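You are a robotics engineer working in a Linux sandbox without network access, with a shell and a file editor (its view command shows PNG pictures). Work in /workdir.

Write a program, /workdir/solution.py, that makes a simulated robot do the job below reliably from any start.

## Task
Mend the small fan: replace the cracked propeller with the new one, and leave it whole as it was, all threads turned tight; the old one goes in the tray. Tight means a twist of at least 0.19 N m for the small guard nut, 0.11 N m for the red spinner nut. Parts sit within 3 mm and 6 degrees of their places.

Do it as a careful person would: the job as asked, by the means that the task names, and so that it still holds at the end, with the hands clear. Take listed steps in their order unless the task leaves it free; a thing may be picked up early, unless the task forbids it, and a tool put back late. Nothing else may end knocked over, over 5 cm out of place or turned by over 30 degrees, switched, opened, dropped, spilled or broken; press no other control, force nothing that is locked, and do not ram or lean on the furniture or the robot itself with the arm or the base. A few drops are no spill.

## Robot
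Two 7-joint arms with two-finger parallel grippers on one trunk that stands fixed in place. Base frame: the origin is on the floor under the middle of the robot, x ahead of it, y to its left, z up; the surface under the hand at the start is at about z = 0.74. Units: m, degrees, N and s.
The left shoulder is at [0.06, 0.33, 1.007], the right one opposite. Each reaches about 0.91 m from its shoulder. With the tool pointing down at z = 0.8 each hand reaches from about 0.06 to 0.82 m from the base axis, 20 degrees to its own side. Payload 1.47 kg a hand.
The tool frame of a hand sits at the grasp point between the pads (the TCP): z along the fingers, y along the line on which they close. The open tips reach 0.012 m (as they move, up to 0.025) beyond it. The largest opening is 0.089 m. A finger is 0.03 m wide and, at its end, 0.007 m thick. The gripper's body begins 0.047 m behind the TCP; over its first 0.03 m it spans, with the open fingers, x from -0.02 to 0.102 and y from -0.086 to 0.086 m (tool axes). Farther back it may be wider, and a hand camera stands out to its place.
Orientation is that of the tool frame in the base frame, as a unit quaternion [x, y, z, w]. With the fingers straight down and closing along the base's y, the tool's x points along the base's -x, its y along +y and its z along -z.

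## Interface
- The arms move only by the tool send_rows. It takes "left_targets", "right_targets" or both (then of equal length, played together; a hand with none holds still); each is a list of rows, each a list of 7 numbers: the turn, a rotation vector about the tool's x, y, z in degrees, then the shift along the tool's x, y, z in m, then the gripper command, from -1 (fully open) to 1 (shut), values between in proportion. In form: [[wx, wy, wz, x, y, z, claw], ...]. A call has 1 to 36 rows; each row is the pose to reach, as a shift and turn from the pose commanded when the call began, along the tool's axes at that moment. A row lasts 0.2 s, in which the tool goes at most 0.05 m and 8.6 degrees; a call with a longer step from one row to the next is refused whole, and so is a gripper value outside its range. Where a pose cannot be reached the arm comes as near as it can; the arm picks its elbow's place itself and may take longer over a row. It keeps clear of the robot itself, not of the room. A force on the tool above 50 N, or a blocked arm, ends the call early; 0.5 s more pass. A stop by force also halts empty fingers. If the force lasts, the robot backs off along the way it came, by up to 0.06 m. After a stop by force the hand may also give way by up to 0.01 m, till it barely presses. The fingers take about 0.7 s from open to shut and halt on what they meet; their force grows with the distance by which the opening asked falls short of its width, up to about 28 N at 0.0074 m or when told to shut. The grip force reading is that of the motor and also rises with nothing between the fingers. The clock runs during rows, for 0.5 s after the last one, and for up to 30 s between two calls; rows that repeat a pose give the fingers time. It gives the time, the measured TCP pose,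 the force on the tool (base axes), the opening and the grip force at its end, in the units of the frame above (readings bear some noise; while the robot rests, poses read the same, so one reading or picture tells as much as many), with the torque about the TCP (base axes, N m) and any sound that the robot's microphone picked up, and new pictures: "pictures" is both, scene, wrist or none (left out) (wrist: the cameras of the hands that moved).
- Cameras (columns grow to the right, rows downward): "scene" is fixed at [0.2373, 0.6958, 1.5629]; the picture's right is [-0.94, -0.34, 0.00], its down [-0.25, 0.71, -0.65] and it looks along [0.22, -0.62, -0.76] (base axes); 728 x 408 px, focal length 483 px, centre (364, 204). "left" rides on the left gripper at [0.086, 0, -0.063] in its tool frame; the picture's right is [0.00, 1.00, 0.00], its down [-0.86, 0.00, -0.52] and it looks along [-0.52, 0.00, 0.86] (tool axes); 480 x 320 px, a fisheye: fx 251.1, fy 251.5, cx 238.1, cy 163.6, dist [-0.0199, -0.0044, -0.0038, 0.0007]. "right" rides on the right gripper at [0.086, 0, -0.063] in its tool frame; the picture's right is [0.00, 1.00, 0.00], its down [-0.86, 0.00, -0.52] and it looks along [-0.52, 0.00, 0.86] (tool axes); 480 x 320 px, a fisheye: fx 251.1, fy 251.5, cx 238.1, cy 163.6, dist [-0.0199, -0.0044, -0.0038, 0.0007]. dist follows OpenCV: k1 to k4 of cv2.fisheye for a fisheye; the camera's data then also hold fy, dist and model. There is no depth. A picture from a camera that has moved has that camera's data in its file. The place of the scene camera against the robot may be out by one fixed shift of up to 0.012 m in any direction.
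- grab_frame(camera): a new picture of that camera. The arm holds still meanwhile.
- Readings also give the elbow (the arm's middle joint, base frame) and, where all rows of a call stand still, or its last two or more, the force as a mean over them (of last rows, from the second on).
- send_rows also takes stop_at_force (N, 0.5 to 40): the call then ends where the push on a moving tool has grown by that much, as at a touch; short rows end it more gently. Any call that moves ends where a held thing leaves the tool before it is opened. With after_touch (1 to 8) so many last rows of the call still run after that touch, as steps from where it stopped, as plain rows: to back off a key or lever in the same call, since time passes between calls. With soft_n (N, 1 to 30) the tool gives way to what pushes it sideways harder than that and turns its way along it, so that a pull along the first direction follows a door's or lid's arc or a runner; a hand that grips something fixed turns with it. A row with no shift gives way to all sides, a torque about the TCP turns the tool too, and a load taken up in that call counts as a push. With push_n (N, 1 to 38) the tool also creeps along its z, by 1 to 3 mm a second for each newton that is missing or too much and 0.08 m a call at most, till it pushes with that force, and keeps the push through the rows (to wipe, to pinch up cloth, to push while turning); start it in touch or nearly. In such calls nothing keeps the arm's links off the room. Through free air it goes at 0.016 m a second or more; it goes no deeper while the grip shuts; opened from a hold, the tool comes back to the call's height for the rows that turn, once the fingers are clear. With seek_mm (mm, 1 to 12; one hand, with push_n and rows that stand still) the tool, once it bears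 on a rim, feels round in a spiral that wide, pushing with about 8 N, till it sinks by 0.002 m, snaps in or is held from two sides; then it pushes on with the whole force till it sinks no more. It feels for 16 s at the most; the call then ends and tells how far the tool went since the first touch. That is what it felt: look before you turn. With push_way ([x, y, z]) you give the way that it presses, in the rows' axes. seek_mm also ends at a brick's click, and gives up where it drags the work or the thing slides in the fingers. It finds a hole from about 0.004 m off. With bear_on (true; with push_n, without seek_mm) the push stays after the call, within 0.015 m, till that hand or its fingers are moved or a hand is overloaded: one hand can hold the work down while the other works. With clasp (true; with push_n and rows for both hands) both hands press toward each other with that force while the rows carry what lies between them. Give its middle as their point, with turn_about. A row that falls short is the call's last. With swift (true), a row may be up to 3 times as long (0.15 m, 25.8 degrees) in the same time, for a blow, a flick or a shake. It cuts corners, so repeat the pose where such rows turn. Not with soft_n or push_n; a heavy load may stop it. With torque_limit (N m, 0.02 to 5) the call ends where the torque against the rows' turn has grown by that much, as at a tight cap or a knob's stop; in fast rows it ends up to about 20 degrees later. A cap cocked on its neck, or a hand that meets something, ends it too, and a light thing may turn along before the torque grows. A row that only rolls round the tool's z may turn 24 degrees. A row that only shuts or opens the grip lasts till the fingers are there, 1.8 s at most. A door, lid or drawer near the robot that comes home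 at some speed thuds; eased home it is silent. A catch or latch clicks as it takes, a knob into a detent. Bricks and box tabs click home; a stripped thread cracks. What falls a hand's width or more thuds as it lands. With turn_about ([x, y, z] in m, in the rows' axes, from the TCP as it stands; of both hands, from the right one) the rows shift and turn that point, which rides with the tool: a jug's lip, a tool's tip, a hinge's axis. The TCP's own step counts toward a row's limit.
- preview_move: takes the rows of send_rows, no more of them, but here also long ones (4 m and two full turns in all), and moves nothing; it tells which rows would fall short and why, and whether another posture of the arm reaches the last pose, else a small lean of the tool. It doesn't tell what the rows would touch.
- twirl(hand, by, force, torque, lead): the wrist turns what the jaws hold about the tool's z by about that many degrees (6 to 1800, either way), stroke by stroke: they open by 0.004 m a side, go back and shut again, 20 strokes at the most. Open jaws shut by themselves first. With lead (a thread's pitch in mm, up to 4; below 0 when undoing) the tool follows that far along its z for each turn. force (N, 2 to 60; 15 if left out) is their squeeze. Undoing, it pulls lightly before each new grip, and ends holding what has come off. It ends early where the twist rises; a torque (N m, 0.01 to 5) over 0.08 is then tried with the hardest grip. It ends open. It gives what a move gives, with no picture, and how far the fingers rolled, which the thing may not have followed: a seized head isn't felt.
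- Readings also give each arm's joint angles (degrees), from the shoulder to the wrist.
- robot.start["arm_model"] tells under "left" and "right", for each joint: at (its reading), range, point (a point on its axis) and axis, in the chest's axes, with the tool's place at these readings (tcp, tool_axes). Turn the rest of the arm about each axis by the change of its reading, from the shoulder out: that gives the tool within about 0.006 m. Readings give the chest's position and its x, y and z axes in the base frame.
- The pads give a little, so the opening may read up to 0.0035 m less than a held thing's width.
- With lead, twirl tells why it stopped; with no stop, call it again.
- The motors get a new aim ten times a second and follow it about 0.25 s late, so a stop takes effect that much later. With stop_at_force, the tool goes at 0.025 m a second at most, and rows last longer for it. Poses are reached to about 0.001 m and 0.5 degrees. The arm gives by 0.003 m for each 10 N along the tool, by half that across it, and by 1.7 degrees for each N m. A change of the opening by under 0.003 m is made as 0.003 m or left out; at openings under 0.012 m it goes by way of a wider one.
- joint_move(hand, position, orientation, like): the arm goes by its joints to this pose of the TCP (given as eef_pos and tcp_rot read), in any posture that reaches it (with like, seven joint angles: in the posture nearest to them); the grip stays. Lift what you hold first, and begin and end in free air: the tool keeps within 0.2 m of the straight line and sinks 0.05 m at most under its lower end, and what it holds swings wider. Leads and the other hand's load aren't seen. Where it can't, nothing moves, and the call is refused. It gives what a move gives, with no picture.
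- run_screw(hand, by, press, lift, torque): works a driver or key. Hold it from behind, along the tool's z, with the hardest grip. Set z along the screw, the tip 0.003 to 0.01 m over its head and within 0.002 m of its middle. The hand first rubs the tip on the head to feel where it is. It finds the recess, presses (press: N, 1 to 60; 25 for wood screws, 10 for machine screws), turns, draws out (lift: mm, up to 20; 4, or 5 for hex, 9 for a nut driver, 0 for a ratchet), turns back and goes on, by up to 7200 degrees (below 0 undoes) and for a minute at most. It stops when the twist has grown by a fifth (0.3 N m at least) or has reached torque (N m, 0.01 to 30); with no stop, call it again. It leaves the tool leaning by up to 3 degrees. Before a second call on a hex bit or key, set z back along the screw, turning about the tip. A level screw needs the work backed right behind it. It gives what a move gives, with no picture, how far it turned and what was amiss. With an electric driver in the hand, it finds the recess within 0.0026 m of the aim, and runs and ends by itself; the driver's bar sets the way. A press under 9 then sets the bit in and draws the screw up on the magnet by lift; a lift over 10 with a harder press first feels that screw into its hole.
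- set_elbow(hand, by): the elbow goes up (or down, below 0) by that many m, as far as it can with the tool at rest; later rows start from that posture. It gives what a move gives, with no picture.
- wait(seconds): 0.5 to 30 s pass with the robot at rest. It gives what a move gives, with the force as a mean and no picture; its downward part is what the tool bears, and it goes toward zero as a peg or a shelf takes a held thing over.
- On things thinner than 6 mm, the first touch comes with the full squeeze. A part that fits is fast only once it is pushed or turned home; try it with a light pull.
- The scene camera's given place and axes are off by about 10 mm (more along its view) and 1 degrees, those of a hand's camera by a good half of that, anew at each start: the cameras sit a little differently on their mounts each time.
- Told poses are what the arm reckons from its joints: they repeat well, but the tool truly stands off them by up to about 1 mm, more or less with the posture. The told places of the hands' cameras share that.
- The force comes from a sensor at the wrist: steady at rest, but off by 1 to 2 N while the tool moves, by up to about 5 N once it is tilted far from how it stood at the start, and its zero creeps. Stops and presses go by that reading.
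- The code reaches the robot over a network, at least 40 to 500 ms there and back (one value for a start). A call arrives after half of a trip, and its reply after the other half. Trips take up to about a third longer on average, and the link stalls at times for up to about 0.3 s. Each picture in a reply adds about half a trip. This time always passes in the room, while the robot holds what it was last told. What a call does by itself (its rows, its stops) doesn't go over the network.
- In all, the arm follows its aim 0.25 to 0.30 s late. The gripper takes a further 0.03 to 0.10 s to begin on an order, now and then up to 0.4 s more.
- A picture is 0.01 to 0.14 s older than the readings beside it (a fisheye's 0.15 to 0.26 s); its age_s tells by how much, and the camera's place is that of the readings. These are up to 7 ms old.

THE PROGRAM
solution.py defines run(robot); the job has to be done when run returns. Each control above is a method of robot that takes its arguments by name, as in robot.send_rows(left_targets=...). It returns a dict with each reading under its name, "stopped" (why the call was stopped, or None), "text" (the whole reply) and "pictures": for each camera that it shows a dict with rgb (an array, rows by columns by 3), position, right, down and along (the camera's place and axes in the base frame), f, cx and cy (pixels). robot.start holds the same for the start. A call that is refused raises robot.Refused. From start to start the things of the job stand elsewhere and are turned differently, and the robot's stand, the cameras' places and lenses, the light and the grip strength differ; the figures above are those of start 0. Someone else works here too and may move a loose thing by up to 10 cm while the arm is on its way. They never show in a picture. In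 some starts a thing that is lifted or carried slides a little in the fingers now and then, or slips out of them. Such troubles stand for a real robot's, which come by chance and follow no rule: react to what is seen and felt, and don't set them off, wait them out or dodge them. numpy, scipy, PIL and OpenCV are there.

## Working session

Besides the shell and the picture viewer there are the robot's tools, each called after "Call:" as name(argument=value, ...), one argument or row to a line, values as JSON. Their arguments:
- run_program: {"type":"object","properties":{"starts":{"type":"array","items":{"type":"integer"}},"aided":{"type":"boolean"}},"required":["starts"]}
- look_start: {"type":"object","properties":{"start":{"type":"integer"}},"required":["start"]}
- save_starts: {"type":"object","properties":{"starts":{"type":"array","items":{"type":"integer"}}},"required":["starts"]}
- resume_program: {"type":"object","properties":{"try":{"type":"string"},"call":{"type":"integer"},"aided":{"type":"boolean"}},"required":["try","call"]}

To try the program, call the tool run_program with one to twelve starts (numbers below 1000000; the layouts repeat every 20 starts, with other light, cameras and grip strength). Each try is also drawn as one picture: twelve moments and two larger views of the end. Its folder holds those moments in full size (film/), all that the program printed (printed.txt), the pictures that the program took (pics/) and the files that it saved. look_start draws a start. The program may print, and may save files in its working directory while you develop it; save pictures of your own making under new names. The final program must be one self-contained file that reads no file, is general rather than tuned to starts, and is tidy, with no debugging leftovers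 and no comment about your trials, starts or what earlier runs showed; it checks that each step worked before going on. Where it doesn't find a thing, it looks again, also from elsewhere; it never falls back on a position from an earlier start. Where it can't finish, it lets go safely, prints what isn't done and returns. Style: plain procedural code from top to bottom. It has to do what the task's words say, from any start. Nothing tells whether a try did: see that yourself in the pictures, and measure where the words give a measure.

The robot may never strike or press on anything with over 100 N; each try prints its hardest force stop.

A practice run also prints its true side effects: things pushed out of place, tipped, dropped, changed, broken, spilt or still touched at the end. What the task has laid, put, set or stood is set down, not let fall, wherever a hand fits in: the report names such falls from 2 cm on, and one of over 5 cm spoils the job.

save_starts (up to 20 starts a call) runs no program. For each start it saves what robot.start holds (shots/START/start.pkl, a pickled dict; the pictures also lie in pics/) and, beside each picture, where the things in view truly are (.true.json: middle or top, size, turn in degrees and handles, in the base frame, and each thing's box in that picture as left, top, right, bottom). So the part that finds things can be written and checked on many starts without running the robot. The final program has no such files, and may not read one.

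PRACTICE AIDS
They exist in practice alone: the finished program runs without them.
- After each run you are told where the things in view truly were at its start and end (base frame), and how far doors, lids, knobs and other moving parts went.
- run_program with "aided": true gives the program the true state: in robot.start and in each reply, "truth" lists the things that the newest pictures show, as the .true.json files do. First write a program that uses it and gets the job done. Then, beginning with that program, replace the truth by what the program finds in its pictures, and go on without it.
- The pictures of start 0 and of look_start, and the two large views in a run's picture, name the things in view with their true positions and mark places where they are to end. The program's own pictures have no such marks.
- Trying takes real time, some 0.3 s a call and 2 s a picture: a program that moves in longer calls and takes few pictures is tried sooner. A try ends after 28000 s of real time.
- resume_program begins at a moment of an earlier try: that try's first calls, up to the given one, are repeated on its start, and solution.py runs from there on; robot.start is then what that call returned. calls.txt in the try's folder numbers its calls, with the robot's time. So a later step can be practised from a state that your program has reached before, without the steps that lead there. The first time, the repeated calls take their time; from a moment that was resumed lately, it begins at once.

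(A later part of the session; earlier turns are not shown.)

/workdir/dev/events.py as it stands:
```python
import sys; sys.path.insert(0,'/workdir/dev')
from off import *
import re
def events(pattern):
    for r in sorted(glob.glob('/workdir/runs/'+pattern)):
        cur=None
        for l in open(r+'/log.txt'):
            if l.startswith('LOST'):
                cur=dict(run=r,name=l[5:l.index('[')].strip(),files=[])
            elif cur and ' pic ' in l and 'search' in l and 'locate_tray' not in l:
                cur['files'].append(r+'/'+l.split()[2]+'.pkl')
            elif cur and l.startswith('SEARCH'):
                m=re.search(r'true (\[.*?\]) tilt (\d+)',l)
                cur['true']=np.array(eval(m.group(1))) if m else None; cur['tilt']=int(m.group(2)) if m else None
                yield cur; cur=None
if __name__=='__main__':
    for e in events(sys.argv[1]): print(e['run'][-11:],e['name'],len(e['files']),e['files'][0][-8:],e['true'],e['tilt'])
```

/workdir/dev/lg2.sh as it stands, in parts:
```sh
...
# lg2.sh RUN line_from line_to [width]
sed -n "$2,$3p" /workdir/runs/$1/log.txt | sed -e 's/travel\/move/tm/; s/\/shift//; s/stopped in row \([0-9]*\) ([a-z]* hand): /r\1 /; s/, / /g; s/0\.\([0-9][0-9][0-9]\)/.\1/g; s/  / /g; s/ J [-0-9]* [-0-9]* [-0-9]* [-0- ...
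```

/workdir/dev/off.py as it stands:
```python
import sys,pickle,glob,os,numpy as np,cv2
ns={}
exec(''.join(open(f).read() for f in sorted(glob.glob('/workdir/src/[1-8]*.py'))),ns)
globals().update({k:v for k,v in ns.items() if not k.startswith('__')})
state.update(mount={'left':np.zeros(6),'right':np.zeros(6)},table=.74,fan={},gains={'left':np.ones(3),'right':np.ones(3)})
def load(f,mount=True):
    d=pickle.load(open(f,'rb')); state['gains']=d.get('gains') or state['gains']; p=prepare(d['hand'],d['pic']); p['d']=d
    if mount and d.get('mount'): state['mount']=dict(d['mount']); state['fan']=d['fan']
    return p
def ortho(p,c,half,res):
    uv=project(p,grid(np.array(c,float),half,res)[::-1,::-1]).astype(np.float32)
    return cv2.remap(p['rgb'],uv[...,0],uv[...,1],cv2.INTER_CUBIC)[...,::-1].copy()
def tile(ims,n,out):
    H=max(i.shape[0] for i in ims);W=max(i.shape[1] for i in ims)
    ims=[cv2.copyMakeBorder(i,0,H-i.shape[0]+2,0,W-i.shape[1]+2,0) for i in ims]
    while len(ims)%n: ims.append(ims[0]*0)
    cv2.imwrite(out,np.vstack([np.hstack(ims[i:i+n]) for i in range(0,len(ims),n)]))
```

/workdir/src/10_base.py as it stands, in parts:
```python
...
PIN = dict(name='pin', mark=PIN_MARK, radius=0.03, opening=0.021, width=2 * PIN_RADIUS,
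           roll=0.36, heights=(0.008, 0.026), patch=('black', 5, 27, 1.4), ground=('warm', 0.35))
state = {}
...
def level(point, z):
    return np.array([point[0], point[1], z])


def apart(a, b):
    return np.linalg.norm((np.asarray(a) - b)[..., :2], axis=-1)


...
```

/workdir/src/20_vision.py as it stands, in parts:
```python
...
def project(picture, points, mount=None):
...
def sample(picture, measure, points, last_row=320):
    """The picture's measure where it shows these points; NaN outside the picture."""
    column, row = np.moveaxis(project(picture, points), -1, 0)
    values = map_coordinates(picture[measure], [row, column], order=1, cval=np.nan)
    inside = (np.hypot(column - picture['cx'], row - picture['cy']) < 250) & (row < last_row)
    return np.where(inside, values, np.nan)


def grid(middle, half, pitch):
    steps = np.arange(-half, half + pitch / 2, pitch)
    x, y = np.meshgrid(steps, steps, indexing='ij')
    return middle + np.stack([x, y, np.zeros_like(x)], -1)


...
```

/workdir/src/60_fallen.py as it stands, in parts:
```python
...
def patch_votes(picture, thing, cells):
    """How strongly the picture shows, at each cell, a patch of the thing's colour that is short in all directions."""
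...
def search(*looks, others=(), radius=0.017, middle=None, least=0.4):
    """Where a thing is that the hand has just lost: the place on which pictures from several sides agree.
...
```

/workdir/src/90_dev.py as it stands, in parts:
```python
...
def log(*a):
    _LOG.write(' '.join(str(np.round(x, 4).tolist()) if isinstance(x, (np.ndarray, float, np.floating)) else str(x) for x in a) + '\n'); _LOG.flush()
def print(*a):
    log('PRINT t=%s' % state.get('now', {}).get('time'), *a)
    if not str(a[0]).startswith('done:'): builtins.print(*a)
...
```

Call:
run_program(
  starts=[200,201,202,203,204,205],
  aided=true,
)

```text
start 200: the program ran to its end; ended at 920 s after 416 calls; force stops 2, the hardest at 60 N; side effects: none; picture: runs/036_start200/film.png
truly, at the start (base frame, m): new propeller middle [0.4, 0.251, 0.757], turned -138.0 degrees; small front guard middle [0.465, -0.07, 0.9], turned -90.0 degrees; small rear guard middle [0.465, -0.07, 0.855], turned -90.0 degrees; small guard nut middle [0.455, -0.07, 0.842], turned -90.0 degrees; red spinner nut middle [0.455, -0.07, 0.9], turned -90.0 degrees; black guard pin middle [0.582, -0.07, 0.876], turned -90.0 degrees; black guard pin middle [0.391, 0.04, 0.876], turned -90.0 degrees; black guard pin middle [0.392, -0.18, 0.876], turned -90.0 degrees; cracked propeller middle [0.455, -0.08, 0.874], turned -90.0 degrees; guard scrap top [0.458, -0.363, 0.744], turned -109.0 degrees; tray middle [0.458, -0.363, 0.755], turned -109.0 degrees
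truly, at the end (base frame, m): new propeller middle [0.4, 0.251, 0.757], turned -138.0 degrees; small front guard middle [0.465, -0.07, 0.9], turned -90.0 degrees; small rear guard middle [0.465, -0.07, 0.855], turned -90.0 degrees; small guard nut middle [0.455, -0.07, 0.842], turned -90.0 degrees; red spinner nut middle [0.455, -0.07, 0.9], turned -90.0 degrees; black guard pin middle [0.577, -0.075, 0.881], turned -72.0 degrees; black guard pin middle [0.391, 0.04, 0.876], turned -90.0 degrees; black guard pin middle [0.392, -0.18, 0.876], turned -90.0 degrees; cracked propeller middle [0.455, -0.08, 0.874], turned -90.0 degrees; yellow cross screwdriver middle [0.519, 0.625, 0.848], turned 83.0 degrees; rubber cord bush middle [0.385, 0.62, 0.755], turned -90.0 degrees; red fibre washer middle [0.31, 0.68, 0.751], turned -90.0 degrees; grey pivot cap middle [0.385, 0.69, 0.747], turned -90.0 degrees; pointer dial middle [0.465, 0.69, 0.751], turned -60.0 degrees; pole clamp knob middle [0.555, 0.716, 0.769], turned -90.0 degrees
the held thing slipped out; trying again
not found; trying again
the fingers did not get the pin; trying again
stopped in row 14 (right hand): the force on the tool passed its limit at 60 N (the readings are from after the stop); the commanded pose is now the measured one; trying again
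stopped in row 14 (right hand): the force on the tool passed its limit at 60 N (the readings are from after the stop); the commanded pose is now the measured one; trying again
the pin is not where it was put; trying again
not found; trying again
not found; trying again
not found; trying again
not found; trying again
Stopped: too many tries have failed. Not done: draw the guard pins; take the front guard off; take the spinner nut off; lay the cracked propeller in the tray; tighten the guard nut; fit the new propeller; fit and tighten the spinner nut; fit the front guard; press the guard pins home.

start 201: the program ran to its end; ended at 2843 s after 1324 calls; force stops 2, the hardest at 50 N; side effects: guard pin1 on the floor; picture: runs/036_start201/film.png
truly, at the start (base frame, m): new propeller middle [0.54, 0.278, 0.757], turned -117.0 degrees; small front guard middle [0.515, 0.03, 0.9], turned -90.0 degrees; small rear guard middle [0.515, 0.03, 0.855], turned -90.0 degrees; small guard nut middle [0.505, 0.03, 0.842], turned -90.0 degrees; red spinner nut middle [0.505, 0.03, 0.9], turned -90.0 degrees; black guard pin middle [0.632, 0.03, 0.876], turned -90.0 degrees; black guard pin middle [0.441, 0.14, 0.876], turned -90.0 degrees; black guard pin middle [0.442, -0.08, 0.876], turned -90.0 degrees; cracked propeller middle [0.505, 0.02, 0.874], turned -90.0 degrees; guard scrap top [0.673, -0.242, 0.744], turned -95.0 degrees
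truly, at the end (base frame, m): new propeller middle [0.504, 0.02, 0.874], turned -94.0 degrees; small front guard middle [0.515, 0.031, 0.9], turned -90.0 degrees; small rear guard middle [0.515, 0.03, 0.855], turned -90.0 degrees; red spinner nut middle [0.505, 0.03, 0.9], turned -61.0 degrees; black guard pin middle [0.442, -0.08, 0.876], turned -89.0 degrees; cracked propeller middle [0.659, -0.214, 0.763], turned -91.0 degrees; guard scrap top [0.673, -0.242, 0.744], turned -95.0 degrees; yellow cross screwdriver middle [0.569, 0.725, 0.848], turned 83.0 degrees; red fibre washer middle [0.36, 0.78, 0.751], turned -90.0 degrees; grey pivot cap middle [0.435, 0.79, 0.747], turned -90.0 degrees
the held thing slipped out; trying again
the held thing slipped out; trying again
the held thing slipped out; trying again
the held thing slipped out; trying again
the fingers did not get the fallen cracked propeller; trying again
stopped in row 1 (right hand): the force on the tool passed its limit at 50 N (the readings are from after the stop); the commanded pose is now the measured one; trying again
the held thing slipped out; trying again
the held thing slipped out; trying again
the held thing slipped out; trying again
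the fingers did not get the fallen pin; trying again
the fingers did not get the fallen pin; trying again
the fingers did not get the fallen pin; trying again
the fingers did not get the fallen pin; trying again
the fingers did not get the fallen pin; trying again
the fingers did not get the fallen pin; trying again
the fingers did not get the fallen pin; trying again
the fingers did not get the fallen pin; trying again
the fingers did not get the fallen pin; trying again
Stopped: too many tries have failed. Not done: press the guard pins home.

start 202: the program ran to its end; ended at 789 s after 480 calls; force stops 0; side effects: none; picture: runs/036_start202/film.png
truly, at the start (base frame, m): new propeller middle [0.535, 0.351, 0.757], turned -134.0 degrees; small front guard middle [0.565, 0.08, 0.9], turned -90.0 degrees; small rear guard middle [0.565, 0.08, 0.855], turned -90.0 degrees; small guard nut middle [0.555, 0.08, 0.842], turned -90.0 degrees; red spinner nut middle [0.555, 0.08, 0.9], turned -90.0 degrees; black guard pin middle [0.682, 0.08, 0.876], turned -90.0 degrees; black guard pin middle [0.491, 0.19, 0.876], turned -90.0 degrees; black guard pin middle [0.492, -0.03, 0.876], turned -90.0 degrees; cracked propeller middle [0.555, 0.07, 0.874], turned -90.0 degrees; guard scrap top [0.639, -0.139, 0.744], turned -97.0 degrees
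truly, at the end (base frame, m): new propeller middle [0.535, 0.351, 0.757], turned -134.0 degrees; small front guard middle [0.564, 0.08, 0.9], turned -90.0 degrees; small rear guard middle [0.565, 0.08, 0.855], turned -90.0 degrees; small guard nut middle [0.555, 0.08, 0.842], turned -90.0 degrees; red spinner nut middle [0.555, 0.08, 0.9], turned -90.0 degrees; black guard pin middle [0.676, 0.085, 0.88], turned -119.0 degrees; black guard pin middle [0.491, 0.19, 0.876], turned -90.0 degrees; black guard pin middle [0.492, -0.03, 0.876], turned -90.0 degrees; cracked propeller middle [0.555, 0.07, 0.874], turned -90.0 degrees; guard scrap top [0.639, -0.139, 0.744], turned -97.0 degrees; rubber cord bush middle [0.485, 0.77, 0.755], turned -90.0 degrees
the held thing slipped out; trying again
the fingers did not get a pin; trying again
the fingers did not get a pin; trying again
not found; trying again
not found; trying again
not found; trying again
not found; trying again
not found; trying again
not found; trying again
not found; trying again
Stopped: too many tries have failed. Not done: draw the guard pins; take the front guard off; take the spinner nut off; lay the cracked propeller in the tray; tighten the guard nut; fit the new propeller; fit and tighten the spinner nut; fit the front guard; press the guard pins home.

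start 203: the program ran to its end; ended at 1316 s after 559 calls; force stops 0; side effects: none; picture: runs/036_start203/film.png
truly, at the start (base frame, m): new propeller middle [0.42, 0.304, 0.757], turned -153.0 degrees; small front guard middle [0.465, 0.03, 0.9], turned -90.0 degrees; small rear guard middle [0.465, 0.03, 0.855], turned -90.0 degrees; red spinner nut middle [0.455, 0.03, 0.9], turned -90.0 degrees; black guard pin middle [0.582, 0.03, 0.876], turned -90.0 degrees; black guard pin middle [0.391, 0.14, 0.876], turned -90.0 degrees; black guard pin middle [0.392, -0.08, 0.876], turned -90.0 degrees; cracked propeller middle [0.455, 0.02, 0.874], turned -90.0 degrees; guard scrap top [0.615, -0.283, 0.744], turned -88.0 degrees
truly, at the end (base frame, m): new propeller middle [0.414, 0.182, 0.758], turned -172.0 degrees; small front guard middle [0.379, 0.556, 0.77], turned -90.0 degrees; small rear guard middle [0.465, 0.03, 0.855], turned -90.0 degrees; small guard nut middle [0.455, 0.03, 0.842], turned -90.0 degrees; red spinner nut middle [0.268, -0.079, 0.749], turned -111.0 degrees; black guard pin middle [0.296, -0.153, 0.757], turned -179.0 degrees; black guard pin middle [0.296, -0.185, 0.757], turned -121.0 degrees; black guard pin middle [0.296, -0.216, 0.757], turned 12.0 degrees; cracked propeller middle [0.598, -0.271, 0.761], turned 146.0 degrees; guard scrap top [0.615, -0.283, 0.744], turned -88.0 degrees; yellow cross screwdriver middle [0.519, 0.725, 0.848], turned 83.0 degrees; rubber cord bush middle [0.385, 0.72, 0.755], turned -90.0 degrees; red fibre washer middle [0.31, 0.78, 0.751], turned -90.0 degrees; grey pivot cap middle [0.385, 0.79, 0.747], turned -90.0 degrees
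the held thing slipped out; trying again
the held thing slipped out; trying again
the fingers cannot get at the fallen new propeller; trying again
the fingers cannot get at the fallen new propeller; trying again
the fingers cannot get at the fallen new propeller; trying again
the fingers cannot get at the fallen new propeller; trying again
the fingers cannot get at the fallen new propeller; trying again
the fingers cannot get at the fallen new propeller; trying again
the fingers cannot get at the fallen new propeller; trying again
the fingers cannot get at the fallen new propeller; trying again
the fingers cannot get at the fallen new propeller; trying again
Stopped: too many tries have failed. Not done: fit the new propeller; fit and tighten the spinner nut; fit the front guard; press the guard pins home.

start 204: the program ran to its end; ended at 2087 s after 1001 calls; force stops 1, the hardest at 50 N; side effects: none; picture: runs/036_start204/film.png
truly, at the start (base frame, m): new propeller middle [0.576, 0.21, 0.757], turned -21.0 degrees; small front guard middle [0.565, -0.07, 0.9], turned -90.0 degrees; small rear guard middle [0.565, -0.07, 0.855], turned -90.0 degrees; red spinner nut middle [0.555, -0.07, 0.9], turned -90.0 degrees; black guard pin middle [0.682, -0.07, 0.876], turned -90.0 degrees; black guard pin middle [0.491, 0.04, 0.876], turned -90.0 degrees; black guard pin middle [0.492, -0.18, 0.876], turned -90.0 degrees; cracked propeller middle [0.555, -0.08, 0.874], turned -90.0 degrees; guard scrap top [0.722, -0.399, 0.744], turned -96.0 degrees
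truly, at the end (base frame, m): new propeller middle [0.564, -0.065, 0.874], turned 30.0 degrees; small front guard middle [0.686, 0.44, 0.77], turned 30.0 degrees; small rear guard middle [0.565, -0.07, 0.855], turned -92.0 degrees; small guard nut middle [0.555, -0.07, 0.842], turned -87.0 degrees; red spinner nut middle [0.472, -0.117, 0.755], turned 56.0 degrees; black guard pin middle [0.395, -0.252, 0.757], turned 177.0 degrees; black guard pin middle [0.396, -0.285, 0.757], turned -123.0 degrees; black guard pin middle [0.396, -0.316, 0.757], turned -169.0 degrees; cracked propeller middle [0.722, -0.405, 0.761], turned -87.0 degrees; guard scrap top [0.722, -0.399, 0.744], turned -96.0 degrees; red fibre washer middle [0.41, 0.68, 0.751], turned -90.0 degrees; rubber cord bush middle [0.485, 0.62, 0.755], turned -90.0 degrees; yellow cross screwdriver middle [0.619, 0.625, 0.848], turned 83.0 degrees; grey pivot cap middle [0.485, 0.69, 0.747], turned -90.0 degrees; toothed tilt ring middle [0.42, 0.765, 0.744], turned -90.0 degrees
the held thing slipped out; trying again
the held thing slipped out; trying again
the held thing slipped out; trying again
the fingers did not get the fallen cracked propeller; trying again
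the held thing slipped out; trying again
the held thing slipped out; trying again
the fingers did not get the fallen spinner nut; trying again
the fingers did not get the fallen spinner nut; trying again
the fingers did not get the fallen spinner nut; trying again
the fingers did not get the fallen spinner nut; trying again
the fingers cannot get at the fallen spinner nut; trying again
the fingers cannot get at the fallen spinner nut; trying again
the fingers cannot get at the fallen spinner nut; trying again
the fingers cannot get at the fallen spinner nut; trying again
Stopped: too many tries have failed. Not done: fit and tighten the spinner nut; fit the front guard; press the guard pins home.

start 205: the program ran to its end; ended at 1887 s after 906 calls; force stops 0; side effects: none; picture: runs/036_start205/film.png
truly, at the start (base frame, m): new propeller middle [0.587, 0.399, 0.757], turned -84.0 degrees; small front guard middle [0.565, 0.03, 0.9], turned -90.0 degrees; small rear guard middle [0.565, 0.03, 0.855], turned -90.0 degrees; red spinner nut middle [0.555, 0.03, 0.9], turned -90.0 degrees; black guard pin middle [0.682, 0.03, 0.876], turned -90.0 degrees; black guard pin middle [0.491, 0.14, 0.876], turned -90.0 degrees; black guard pin middle [0.491, -0.08, 0.876], turned -90.0 degrees; cracked propeller middle [0.555, 0.02, 0.874], turned -90.0 degrees; guard scrap top [0.6, -0.248, 0.744], turned -93.0 degrees
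truly, at the end (base frame, m): new propeller middle [0.555, 0.02, 0.874], turned -89.0 degrees; small front guard middle [0.565, 0.03, 0.9], turned -90.0 degrees; small rear guard middle [0.565, 0.03, 0.855], turned -90.0 degrees; red spinner nut middle [0.555, 0.03, 0.9], turned 35.0 degrees; black guard pin middle [0.682, 0.03, 0.876], turned -89.0 degrees; black guard pin middle [0.492, 0.14, 0.876], turned 132.0 degrees; black guard pin middle [0.492, -0.08, 0.875], turned -64.0 degrees; cracked propeller middle [0.59, -0.236, 0.761], turned 125.0 degrees; guard scrap top [0.6, -0.248, 0.744], turned -93.0 degrees; rubber cord bush middle [0.485, 0.72, 0.755], turned -90.0 degrees; red fibre washer middle [0.41, 0.78, 0.751], turned -90.0 degrees; yellow cross screwdriver middle [0.619, 0.725, 0.848], turned 83.0 degrees
the held thing slipped out; trying again
the held thing slipped out; trying again
the held thing slipped out; trying again
the held thing slipped out; trying again
the held thing slipped out; trying again
the held thing slipped out; trying again
the pin was passed to the other hand; trying again
The fan is mended.
```

```bash
cd /workdir; for d in runs/*; do [ -f $d/log.txt ] || continue; if ! grep -q INJECTED $d/log.txt; then n=$(grep -c '^#' $d/log.txt); s=$(grep -m3 "left the tool" $d/log.txt | awk '{print $4}' | tr '\n' ' '); echo "$(basename $d) $n $s"; fi; done | awk '$2>330 || NF>2' | awk '{ if (NF>2) print; else c++ } END {print c, "long runs without slip"}' | cut -c1-170
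```

```text
021_start22 73 park_pin/insert_pin/view_from/travel/move 
022_start25 71 park_pin/insert_pin/feel_into/shift/<genexpr> 
023_start44 286 fit_guard/carry/travel/move 
023_start58 185 discard_old_propeller/shift/<genexpr> 
026_start60 588 park_pins/park_pin fit_guard/seat_guard/carry/travel/move 
028_start100 458 take_guard_off/set_down/carry/travel/move 
028_start110 470 discard_old_propeller/take_old_propeller_off/set_down/carry/travel/move 
32 long runs without slip
```

```bash
cd /workdir; for r in 200 201 202 203 204 205; do echo == $r; grep -E "^(LOST|SEARCH)|done: (upright|grab)" runs/036_start$r/log.txt | sed -e 's/PRINT t=[0-9.]* done: //; s/, / /g' | uniq | cut -c1-110 | awk '!/^LOST/ || !seen[$0]++' | head -$([ $r = 201 -o $r = 204 ] && echo 26 || echo 10); done
```

```text
== 200
LOST pin [0.1316 0.0005 0.1998]
SEARCH pin true [0.1223 -0.0058 0.141] tilt 51 err None
SEARCH pin true [0.1223 -0.0058 0.141] tilt 51 err [-0.1827 -0.1557 -0.1236]
grab -0.0027 right 30.0 [0.366 0.2113 -0.9063]
LOST pin [0.198 -0.44 0.008]
SEARCH pin true [0.1223 -0.0058 0.141] tilt 51 err [-0.2033 -0.3202 -0.1286]
grab 0.0024 right 60.0 [0.0 0.0 -1.0]
SEARCH pin true [0.1223 -0.0058 0.141] tilt 51 err [-0.2003 -0.3232 -0.1286]
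grab 0.0016 right 75.0 [0.0 0.0 -1.0]
SEARCH pin true [0.1223 -0.0058 0.141] tilt 51 err [-0.1943 -0.3232 -0.1286]
== 201
LOST pin [0.1695 -0.0596 0.2005]
SEARCH pin true [0.1414 -0.1101 0.008] tilt 90 err [-0.0019 -0.0035 -0.0013]
grab 0.007 right 90.0 [0.0 0.4226 -0.9063]
LOST pin [-0.1532 0.0941 0.1555]
SEARCH pin true [-0.1866 0.1549 0.008] tilt 90 err [0.0034 -0.0008 -0.0013]
grab 0.012 right 60.0 [0.0 0.0 -1.0]
LOST front guard [-0.0241 0.1444 0.2683]
SEARCH front guard true [0.0194 0.1419 0.108] tilt 42 err [-0.0088 0.0206 -0.0093]
grab -0.0005 left -69.1411 [-0.0478 -0.6688 -0.7419]
LOST cracked propeller [-0.0001 0.0003 0.2033]
SEARCH cracked propeller true [0.0004 -0.0101 0.134] tilt 0 err [-0.1525 -0.1566 -0.1123]
grab 0.0057 right 74.488 [0.0 0.0 -1.0]
SEARCH cracked propeller true [0.0004 -0.0101 0.134] tilt 0 err [-0.1525 -0.1566 -0.1173]
grab -0.0054 right -46.6684 [0.0 0.0 -1.0]
SEARCH cracked propeller true [0.0004 -0.0101 0.134] tilt 0 err [0.0005 0.0114 -0.0023]
grab -0.0001 right 25.9328 [0.0 0.0 -1.0]
LOST spinner nut [-0.1889 -0.115 0.1563]
SEARCH spinner nut true [-0.1906 -0.0921 0.009] tilt 0 err [-0.0013 0.0011 0.0007]
grab 0.0117 right 75.0 [0.0 0.0 -1.0]
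LOST front guard [-0.028 0.1727 0.2675]
SEARCH front guard true [-0.0276 0.2469 0.03] tilt 0 err [-0.0098 0.0026 -0.0013]
grab 0.0114 left -63.0 [0.0 0.0 -1.0]
LOST pin [-0.1599 -0.215 0.0901]
SEARCH pin true [-0.4886 -0.2121 -0.687] tilt 90 err [0.6287 -0.1199 0.7087]
grab 0.012 right -0.0 [0.0 0.0 -1.0]
SEARCH pin true [-0.4886 -0.2121 -0.687] tilt 90 err [0.6407 -0.1049 0.7087]
== 202
upright pin [0.6733 0.0886 0.8884] -4.818900108337402 -5.94379997253418
upright pin [0.673 0.089 0.8881] -4.789000034332275 -5.926700115203857
LOST pin [0.1311 0.0013 0.1999]
SEARCH pin true [0.1214 0.0048 0.14] tilt 48 err None
SEARCH pin true [0.1214 0.0048 0.14] tilt 48 err None
SEARCH pin true [0.1214 0.0048 0.14] tilt 48 err None
SEARCH pin true [0.1214 0.0048 0.14] tilt 48 err None
SEARCH pin true [0.1214 0.0048 0.14] tilt 48 err None
SEARCH pin true [0.1214 0.0048 0.14] tilt 48 err None
SEARCH pin true [0.1214 0.0048 0.14] tilt 48 err None
== 203
LOST pin [-0.0915 -0.1548 0.1996]
SEARCH pin true [0.1225 -0.1425 0.008] tilt 90 err [0.002 0.0057 -0.0011]
grab 0.0105 right -15.0 [0.0 0.0 -1.0]
LOST new propeller [-0.0115 0.1373 0.2338]
SEARCH new propeller true [-0.0415 0.1515 0.018] tilt 3 err [0.01 0.0018 -0.0011]
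SEARCH new propeller true [-0.0415 0.1515 0.018] tilt 3 err [0.01 0.0018 -0.0011]
SEARCH new propeller true [-0.0415 0.1515 0.018] tilt 3 err [0.01 0.0018 -0.0011]
SEARCH new propeller true [-0.0415 0.1515 0.018] tilt 3 err [0.01 0.0018 -0.0011]
SEARCH new propeller true [-0.0415 0.1515 0.018] tilt 3 err [0.01 0.0018 -0.0011]
SEARCH new propeller true [-0.0415 0.1515 0.018] tilt 3 err [0.01 0.0018 -0.0011]
== 204
LOST pin [-0.0936 -0.1538 0.1332]
SEARCH pin true [-0.1016 -0.1672 0.008] tilt 90 err [-0.001 -0.0016 -0.0008]
grab 0.0105 right 15.0 [0.4082 0.1094 -0.9063]
LOST front guard [-0.0276 0.1715 0.2677]
SEARCH front guard true [0.1154 0.2808 0.033] tilt 166 err [-0.002 0.0119 -0.0458]
LOST front guard [0.0 0.0 0.19]
SEARCH front guard true [0.0014 0.0098 0.163] tilt 2 err [-0.002 -0.0081 0.0012]
grab -0.0005 left -89.8821 [0.0523 -0.0784 -0.9955]
LOST cracked propeller [-0.0002 -0.0001 0.2151]
SEARCH cracked propeller true [-0.0006 -0.0102 0.134] tilt 0 err [-0.1516 -0.1899 -0.1118]
grab 0.0025 right 110.8519 [0.0 0.0 -1.0]
SEARCH cracked propeller true [-0.0006 -0.0102 0.134] tilt 0 err [0.0014 0.0111 -0.0018]
grab -0.0 right 28.7339 [0.0 0.0 -1.0]
LOST spinner nut [-0.0995 -0.0583 0.2155]
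SEARCH spinner nut true [-0.1236 -0.0752 0.009] tilt 180 err [0.0001 -0.0011 0.0062]
grab 0.0077 right -15.0 [0.8754 -0.2346 -0.4226]
LOST spinner nut [-0.1285 -0.4573 0.2618]
SEARCH spinner nut true [-0.0836 -0.0482 0.015] tilt 90 err [0.0061 -0.0491 0.0452]
grab -0.0048 right 60.0 [0.4532 0.7849 -0.4226]
SEARCH spinner nut true [-0.0836 -0.0482 0.015] tilt 90 err [0.0061 -0.0491 0.0452]
grab -0.0125 left 15.0 [0.8754 0.2346 -0.4226]
SEARCH spinner nut true [-0.0836 -0.0482 0.015] tilt 90 err [0.0061 -0.0491 0.0452]
grab -0.0148 right 60.0 [0.4532 0.7849 -0.4226]
SEARCH spinner nut true [-0.0836 -0.0482 0.015] tilt 90 err [0.0061 -0.0491 0.0452]
grab -0.0171 right 105.0 [-0.2346 0.8754 -0.4226]
SEARCH spinner nut true [-0.0836 -0.0482 0.015] tilt 90 err [0.0031 -0.0491 0.0452]
== 205
LOST pin [-0.1747 0.0453 0.0894]
SEARCH pin true [-0.1939 0.0848 0.008] tilt 90 err [0.0072 -0.0005 -0.0002]
grab 0.012 right 60.0 [0.0 0.0 -1.0]
LOST front guard [-0.0233 0.0538 0.2692]
SEARCH front guard true [0.0121 -0.0022 0.165] tilt 2 err [-0.0084 -0.0005 -0.0002]
grab -0.0003 left -61.0104 [0.0262 0.0262 -0.9993]
LOST spinner nut [-0.1863 -0.106 0.0781]
SEARCH spinner nut true [-0.1979 -0.0592 0.009] tilt 180 err [-0.0034 0.0012 0.0018]
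grab 0.0119 right 60.0 [0.0 0.0 -1.0]
LOST new propeller [0.0047 0.0289 0.236]
```

```bash
cd /workdir; for r in 200 201 204; do echo == $r; grep -B4 -m1 "passed its limit" runs/036_start$r/log.txt | sed -e 's/travel\/move/tm/; s/\/shift//; s/, / /g; s/ J [-0-9]* [-0-9]* [-0-9]* [-0-9]*//; s/park_pins\///' | cut -c1-200; done; echo; grep -B12 "^LOST spinner nut \[-0.1285" runs/036_start204/log.txt | head -13 | sed -e 's/travel\/move/tm/; s/\/shift//; s/, / /g; s/ J [-0-9]* [-0-9]* [-0-9]* [-0-9]*//; s/recover_spinner\///' | cut -c1-170
python - <<'E'
import sys; sys.path.insert(0,'/workdir/dev')
from off import *
ims=[]
for r in ('200','202'):
    fs=[f for f in sorted(glob.glob('runs/036_start%s/p*.pkl'%r)) if 'upright' in pickle.load(open(f,'rb'))['where']][:4]
    for f in fs:
        p=load(f); c=np.array([t['centre'] for t in p['d']['truth'] if 'guard pin' in t['name'] and t['tilt']>20][0]); u,v=np.int32(project(p,c))
        im=cv2.copyMakeBorder(p['rgb'][...,::-1],70,70,70,70,0)[v:v+140,u:u+140]; ims.append(cv2.resize(im,None,fx=2.4,fy=2.4,interpolation=cv2.INTER_CUBIC))
tile(ims,4,'v.png')
E
```

```text
== 200
#246 t525.0 R recover_pin/turn_small/grab  p [0.374 -0.3949 0.7726] fac 60.3 tilt 0.1 F [-0.2 0.0 0.5] Tz 0.0 w 0.0363 
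#247 t526.6 R recover_pin/turn_small/grab/set_fingers  p [0.3736 -0.3948 0.7726] fac 60.2 tilt 0.1 F [-0.4 -0.1 0.5] Tz -0.02 w 0.0187 
#248 t529.7 R recover_pin/turn_small/grab/lift  p [0.3732 -0.3948 0.8427] fac 60.2 tilt 0.3 F [0.0 0.1 -1.4] Tz 0.0 w 0.0183 
#249 t531.4 R recover_pin/turn_small/lay/move  p [0.3732 -0.3942 0.9388] fac 60.2 tilt 0.3 F [-0.1 0.1 -1.7] Tz 0.0 w 0.0183 
#250 t535.5 R recover_pin/turn_small/lay/tm  p [0.5852 -0.258 0.991] fac 91.1 tilt 2.8 F [-5.9 -0.3 -0.8] Tz 0.03 w 0.0187 ['stopped in row 14 (right hand): the force on the tool passed its limit at 6
== 201
#437 t1011.2 R discard_old_propeller/recover_old_propeller/grab_propeller/grab/reach joint_move p [0.3528 -0.1365 1.0485] fac -46.7 tilt 0.1 F [-0.3 -0.2 0.4] Tz -0.01 w 0.072 
#438 t1012.5 R discard_old_propeller/recover_old_propeller/grab_propeller/grab/move  p [0.3514 -0.137 0.9373] fac -46.5 tilt 0.2 F [0.2 -0.1 0.1] Tz 0.0 w 0.072 
#439 t1016.6 R discard_old_propeller/recover_old_propeller/grab_propeller/grab  p [0.3531 -0.1368 0.8573] fac -46.5 tilt 0.1 F [0.1 -0.1 0.1] Tz -0.01 w 0.072 
#440 t1022.2 R discard_old_propeller/recover_old_propeller/grab_propeller/grab  p [0.353 -0.1369 0.7872] fac -46.5 tilt 0.0 F [-0.3 -0.2 0.3] Tz 0.0 w 0.072 
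#441 t1023.3 R discard_old_propeller/recover_old_propeller/grab_propeller/grab/set_fingers  p [0.3517 -0.1383 0.7869] fac -46.7 tilt 0.6 F [-1.2 -0.7 0.7] Tz 0.0 w 0.0384 ['stopped in row 1 (right han
== 204
PRINT t=1516.7 the fingers did not get the fallen spinner nut; trying again
#703 t1517.5 L put_back  p [0.4029 -0.1871 0.854] fac 15.0 tilt 59.7 F [-0.4 0.5 -0.4] Tz -0.08 w 0.0576 ['left hand out of reach approached as far as the arm can: row 1 (row 1: the arm would meet the
LOST spinner nut [-0.1285 -0.4573 0.2618]
#704 t1518.4 L recover_spinner/search/search/work_with/rest/reach/move  p [0.4029 -0.1871 0.8541] fac 14.8 tilt 59.6 F [-0.4 0.6 -0.4] Tz -0.1 w 0.0576 ['left hand out of reach approached as far as th
#705 t1519.9 L recover_spinner/search/search/work_with/rest/reach joint_move p [0.4406 -0.1257 0.8854] fac 24.5 tilt 51.2 F [-0.9 0.5 6.2] Tz -0.04 w 0.0584 ['stopped (left hand): the force on the too

#581 t1274.5 R turn_small/grip_small/set_fingers  p [0.4536 -0.48 0.8472] fac -120.6 tilt 0.0 F [0.5 -0.3 0.5] Tz 0.0 w 0.048 
#582 t1275.6 R turn_small/grip_small/move  p [0.4275 -0.5244 0.8688] fac -120.6 tilt 0.1 F [0.5 -0.3 0.3] Tz 0.0 w 0.048 
#583 t1278.2 R turn_small/grip_small/move  p [0.4282 -0.5246 0.8691] fac -120.4 tilt 65.3 F [0.7 0.4 0.4] Tz -0.07 w 0.048 
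#584 t1279.5 R turn_small/grip_small/move  p [0.4285 -0.5229 0.7986] fac -120.5 tilt 64.7 F [0.6 0.3 0.3] Tz -0.06 w 0.048 
#585 t1282.4 R turn_small/grip_small/lower  p [0.428 -0.5243 0.769] fac -120.5 tilt 64.7 F [0.7 0.5 0.6] Tz -0.06 w 0.048 
#586 t1284.2 R turn_small/grip_small/lower  p [0.4285 -0.523 0.7634] fac -120.5 tilt 64.7 F [0.6 0.8 1.0] Tz -0.03 w 0.048 ['stopped in row 6 (right hand): TOUCH']
#587 t1285.1 R turn_small/grip_small  p [0.4284 -0.5229 0.7643] fac -120.4 tilt 64.6 F [0.6 0.6 0.4] Tz -0.04 w 0.048 
#588 t1286.3 R turn_small/grip_small/set_fingers  p [0.4284 -0.5229 0.7642] fac -120.4 tilt 64.6 F [0.7 0.5 0.4] Tz -0.05 w 0.0291 
#589 t1287.8 R turn_small/grip_small  p [0.4285 -0.5233 0.8051] fac -120.4 tilt 64.6 F [0.5 0.5 0.3] Tz -0.04 w 0.0291 
#590 t1289.4 R turn_small/lay/move  p [0.4287 -0.5239 0.9391] fac -120.5 tilt 64.7 F [1.0 0.5 0.5] Tz -0.09 w 0.0291 
#591 t1291.0 R turn_small/lay/tm  p [0.4271 -0.5261 1.0008] fac -120.4 tilt 55.0 F [1.2 0.5 0.1] Tz -0.09 w 0.0 ['heard: thud' 'stopped in row 5 (right hand): the held th
PRINT t=1291.0 the held thing slipped out; trying again
LOST spinner nut [-0.1285 -0.4573 0.2618]
```

View /workdir/v.png

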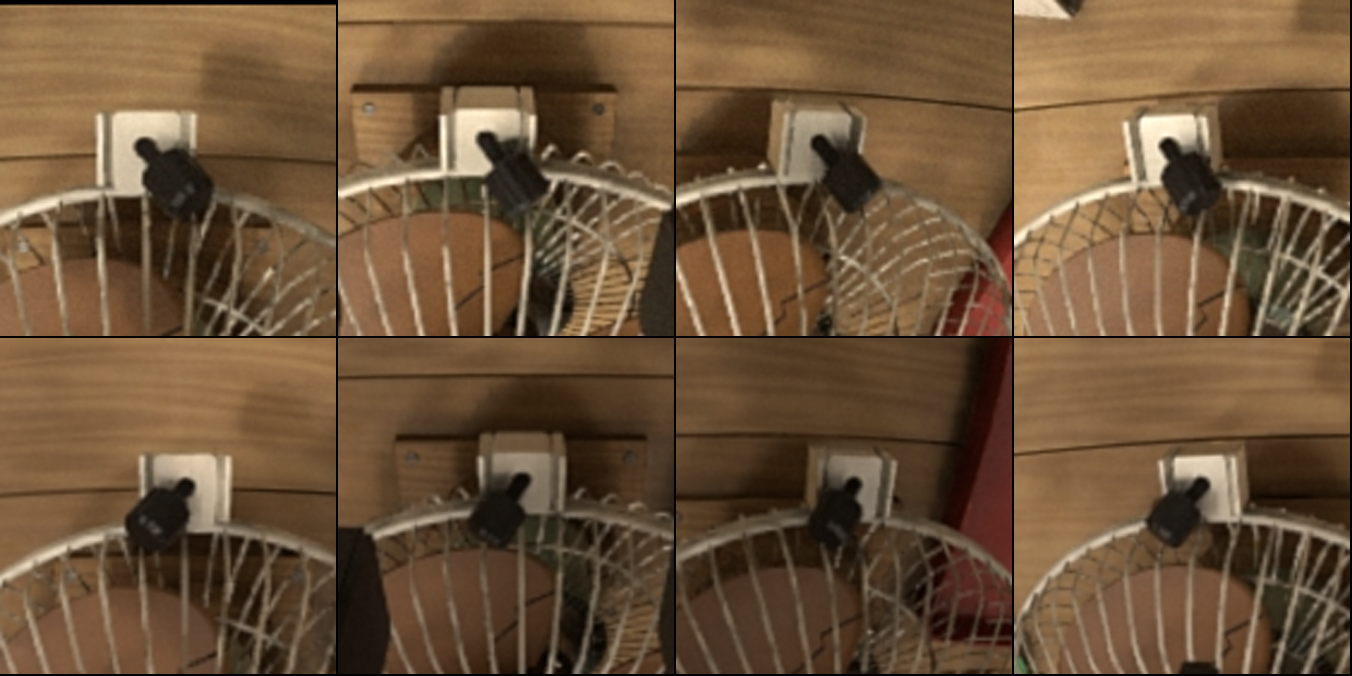

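```bash
cd /workdir; python - <<'E'
import glob,re,numpy as np,collections
R=collections.defaultdict(list)
for f in sorted(glob.glob('runs/0[23]*/log.txt')):
    sc=[]; last=None
    for l in open(f):
        m=re.search(r'done: search (\D+) ([\d.]+) ',l)
        if m: sc.append(float(m.group(2))); name=m.group(1)
        m=re.match(r'SEARCH (.*) true (\[.*?\]) tilt (\d+) err (.*)',l)
        if m and sc:
            e=eval(m.group(4)); ok=e is not None and np.linalg.norm(e[:2])<(.03 if 'guard' in name else .016)
            if e is not None and (m.group(2),ok)!=last: R[name,ok].append((round(sc[-1],2),len(sc)))
            last=(m.group(2),ok); sc=[]
for k,v in sorted(R.items()): print(k,' '.join('%.2f%s'%(a,'*'*(n-1)) for a,n in sorted(v)[:22]),'... n=%d'%len(v))
E
```

```text
('cracked propeller', np.False_) 1.17 1.38 ... n=2
('cracked propeller', np.True_) 0.84 1.16 1.25 1.34 1.56 ... n=5
('front guard', np.False_) 0.42** 0.60** 0.64** 0.64** 0.66** 0.66** 0.71** 0.71** 0.72* 0.72** 0.77** 0.89 1.19 ... n=13
('front guard', np.True_) 0.58 0.65 0.65 0.68 0.76* 0.77 0.78 0.78 0.79 0.79 0.80 0.80 0.81 0.81 0.81* 0.81* 0.86 0.87* 0.88 0.89* 0.91 0.91 ... n=67
('new propeller', np.False_) 1.08 1.14 1.17 1.17 ... n=4
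('new propeller', np.True_) 1.37 1.86 ... n=2
('pin', np.False_) 0.70* 0.92 1.00 ... n=3
('pin', np.True_) 0.93 0.98 0.99 1.11* 1.25 1.26 1.32 1.43 1.44 1.44 1.50 1.50 1.51 1.55 1.59 ... n=15
('spinner nut', np.False_) 0.47** ... n=1
('spinner nut', np.True_) 1.12 1.18 1.23 1.35 1.36 1.49 1.58 ... n=7
```

```bash
cd /workdir; cat > dev/t9.py <<'E'
import sys; sys.path.insert(0,'/workdir/dev')
from off import *
from events import events
seen=set()
for e in list(events('0[23][4-7]*')):
    if e['name']!='pin' or e['true'] is None or len(e['files'])<6: continue
    P=[load(f) for f in e['files'][:13]]; d=P[0]['d']
    if d.get('lost') is None or d.get('holes') is None: continue
    key=(e['run'],tuple(e['true']),tuple(d['lost'].round(2)))
    if key in seen: continue
    seen.add(key)
    c=level(state['fan']['right'],.74)+e['true']; state['table']=d['table']
    cells=np.stack([grid(level(d['lost'],.74+h),.36,.003) for h in np.arange(.008,.026,.005)])
    V=np.array([patch_votes(p,PIN,cells) for p in P]); v=np.sort(V,0); a=v[-3]+.2*v[-5:].sum(0)
    a*=cells[...,1]<state['fan']['right'][1]+.62
    for h in d['holes']: a*=apart(cells,h)>.017
    out=''
    for name,m in (('T',apart(cells,c)<.012),('F',apart(cells,c)>.03)):
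        if name=='T' and not .74<c[2]<.77: out+=' '*36; continue
        k=np.unravel_index((a*m).argmax(),a.shape); b=cells[k]; top=np.argsort(V[(slice(None),)+k])[-3:]
        f=lambda ms:np.median([sample(P[i],ms,b[None])[0] for i in top])
        out+=' %s %.2f warm %.2f red %.2f dark %.1f '%(name,a[k],f('warm'),f('red'),f('dark'))
    print(e['run'][-12:],out,(b-state['fan']['right']).round(2))
E
python dev/t9.py
```

```text
/025_start40  T 1.07 warm 0.19 red 0.13 dark -4.7  F 0.22 warm 1.20 red 1.08 dark -4.4  [-0.06 -0.16  0.02]
/025_start42  T 1.33 warm 0.09 red 0.06 dark -4.8  F 0.38 warm 1.08 red 0.93 dark -4.0  [-0.01 -0.1   0.01]
/025_start42                                      F 0.40 warm 0.62 red 0.28 dark -5.0  [-0.16 -0.27  0.01]
/025_start46  T 1.29 warm 0.29 red 0.12 dark -4.5  F 0.20 warm 0.63 red 0.28 dark -5.5  [ 0.15 -0.05  0.01]
/025_start46  T 1.35 warm 0.15 red 0.05 dark -5.2  F 0.21 warm 0.62 red 0.28 dark -5.6  [-0.07 -0.16  0.02]
/025_start47  T 1.60 warm 0.14 red 0.06 dark -4.8  F 0.19 warm 0.49 red 0.21 dark -5.6  [-0.15 -0.2   0.01]
/025_start52  T 1.26 warm 0.27 red 0.11 dark -4.5  F 0.23 warm 0.55 red 0.26 dark -5.4  [-0.07 -0.17  0.02]
/025_start52  T 1.18 warm 0.13 red 0.06 dark -5.0  F 0.27 warm 0.59 red 0.28 dark -5.2  [-0.06 -0.16  0.01]
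/025_start52  T 1.46 warm 0.26 red 0.12 dark -4.7  F 0.79 warm 0.19 red 0.08 dark -4.7  [-0.02 -0.22  0.02]
036_start200                                      F 0.38 warm 1.19 red 1.04 dark -4.2  [-0.06 -0.16  0.01]
036_start200                                      F 0.49 warm 1.04 red 0.98 dark -4.2  [-0.08 -0.33  0.01]
036_start201  T 1.25 warm 0.15 red 0.09 dark -4.8  F 0.27 warm 1.27 red 1.12 dark -4.0  [ 0.07 -0.16  0.02]
036_start201  T 1.50 warm 0.08 red 0.04 dark -4.9  F 0.38 warm 0.46 red 0.21 dark -5.5  [-0.17 -0.2   0.01]
036_start201                                      F 1.02 warm 0.15 red 0.09 dark -4.8  [ 0.14 -0.33  0.02]
036_start202                                      F 0.30 warm 0.26 red 0.12 dark -4.8  [0.07 0.03 0.02]
036_start203  T 1.10 warm 0.10 red 0.07 dark -4.9  F 0.22 warm 0.47 red 0.21 dark -5.6  [-0.17 -0.2   0.01]
036_start204  T 1.43 warm 0.13 red 0.07 dark -5.1  F 0.14 warm 0.38 red 0.06 dark -5.1  [-0.02 -0.01  0.02]
036_start205  T 1.50 warm 0.07 red 0.04 dark -5.0  F 0.46 warm 0.55 red 0.27 dark -5.4  [-0.15 -0.2   0.01]
036_start205  T 1.43 warm 0.08 red 0.05 dark -4.9  F 0.99 warm 0.10 red 0.06 dark -4.7  [-0.01 -0.23  0.01]
036_start205  T 1.43 warm 0.07 red 0.03 dark -5.1  F 0.82 warm 0.13 red 0.07 dark -4.8  [-0.01 -0.23  0.01]
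```

```bash
cd /workdir; for m in 21 17; do sed "s/^seen=set()/seen=set(); PIN['patch']=('black',5,$m,1.4)/" dev/t9.py > /tmp/t9b.py; python /tmp/t9b.py | sed -E 's/warm [0-9.-]+ red [0-9.-]+ dark [0-9.-]+//g; s/\[.*//; s/^[^ ]*//; s/ +/ /g' | tr '\n' ';'; echo; done
```

```text
 T 1.01 F 0.19 ; T 1.23 F 0.31 ; F 0.27 ; T 1.22 F 0.16 ; T 1.20 F 0.14 ; T 1.54 F 0.17 ; T 1.24 F 0.18 ; T 1.03 F 0.18 ; T 1.43 F 0.18 ; F 0.30 ; F 0.40 ; T 1.23 F 0.14 ; T 1.45 F 0.36 ; F 0.74 ; F 0.20 ; T 1.07 F 0.17 ; T 1.37 F 0.10 ; T 1.39 F 0.41 ; T 1.38 F 0.25 ; T 1.29 F 0.29 ;
 T 0.68 F 0.14 ; T 1.05 F 0.20 ; F 0.21 ; T 1.16 F 0.10 ; T 0.94 F 0.11 ; T 1.36 F 0.17 ; T 1.20 F 0.13 ; T 0.74 F 0.14 ; T 1.36 F 0.12 ; F 0.23 ; F 0.35 ; T 0.85 F 0.12 ; T 1.06 F 0.36 ; F 0.56 ; F 0.14 ; T 0.98 F 0.14 ; T 1.05 F 0.08 ; T 1.05 F 0.37 ; T 1.06 F 0.19 ; T 0.95 F 0.16 ;
```

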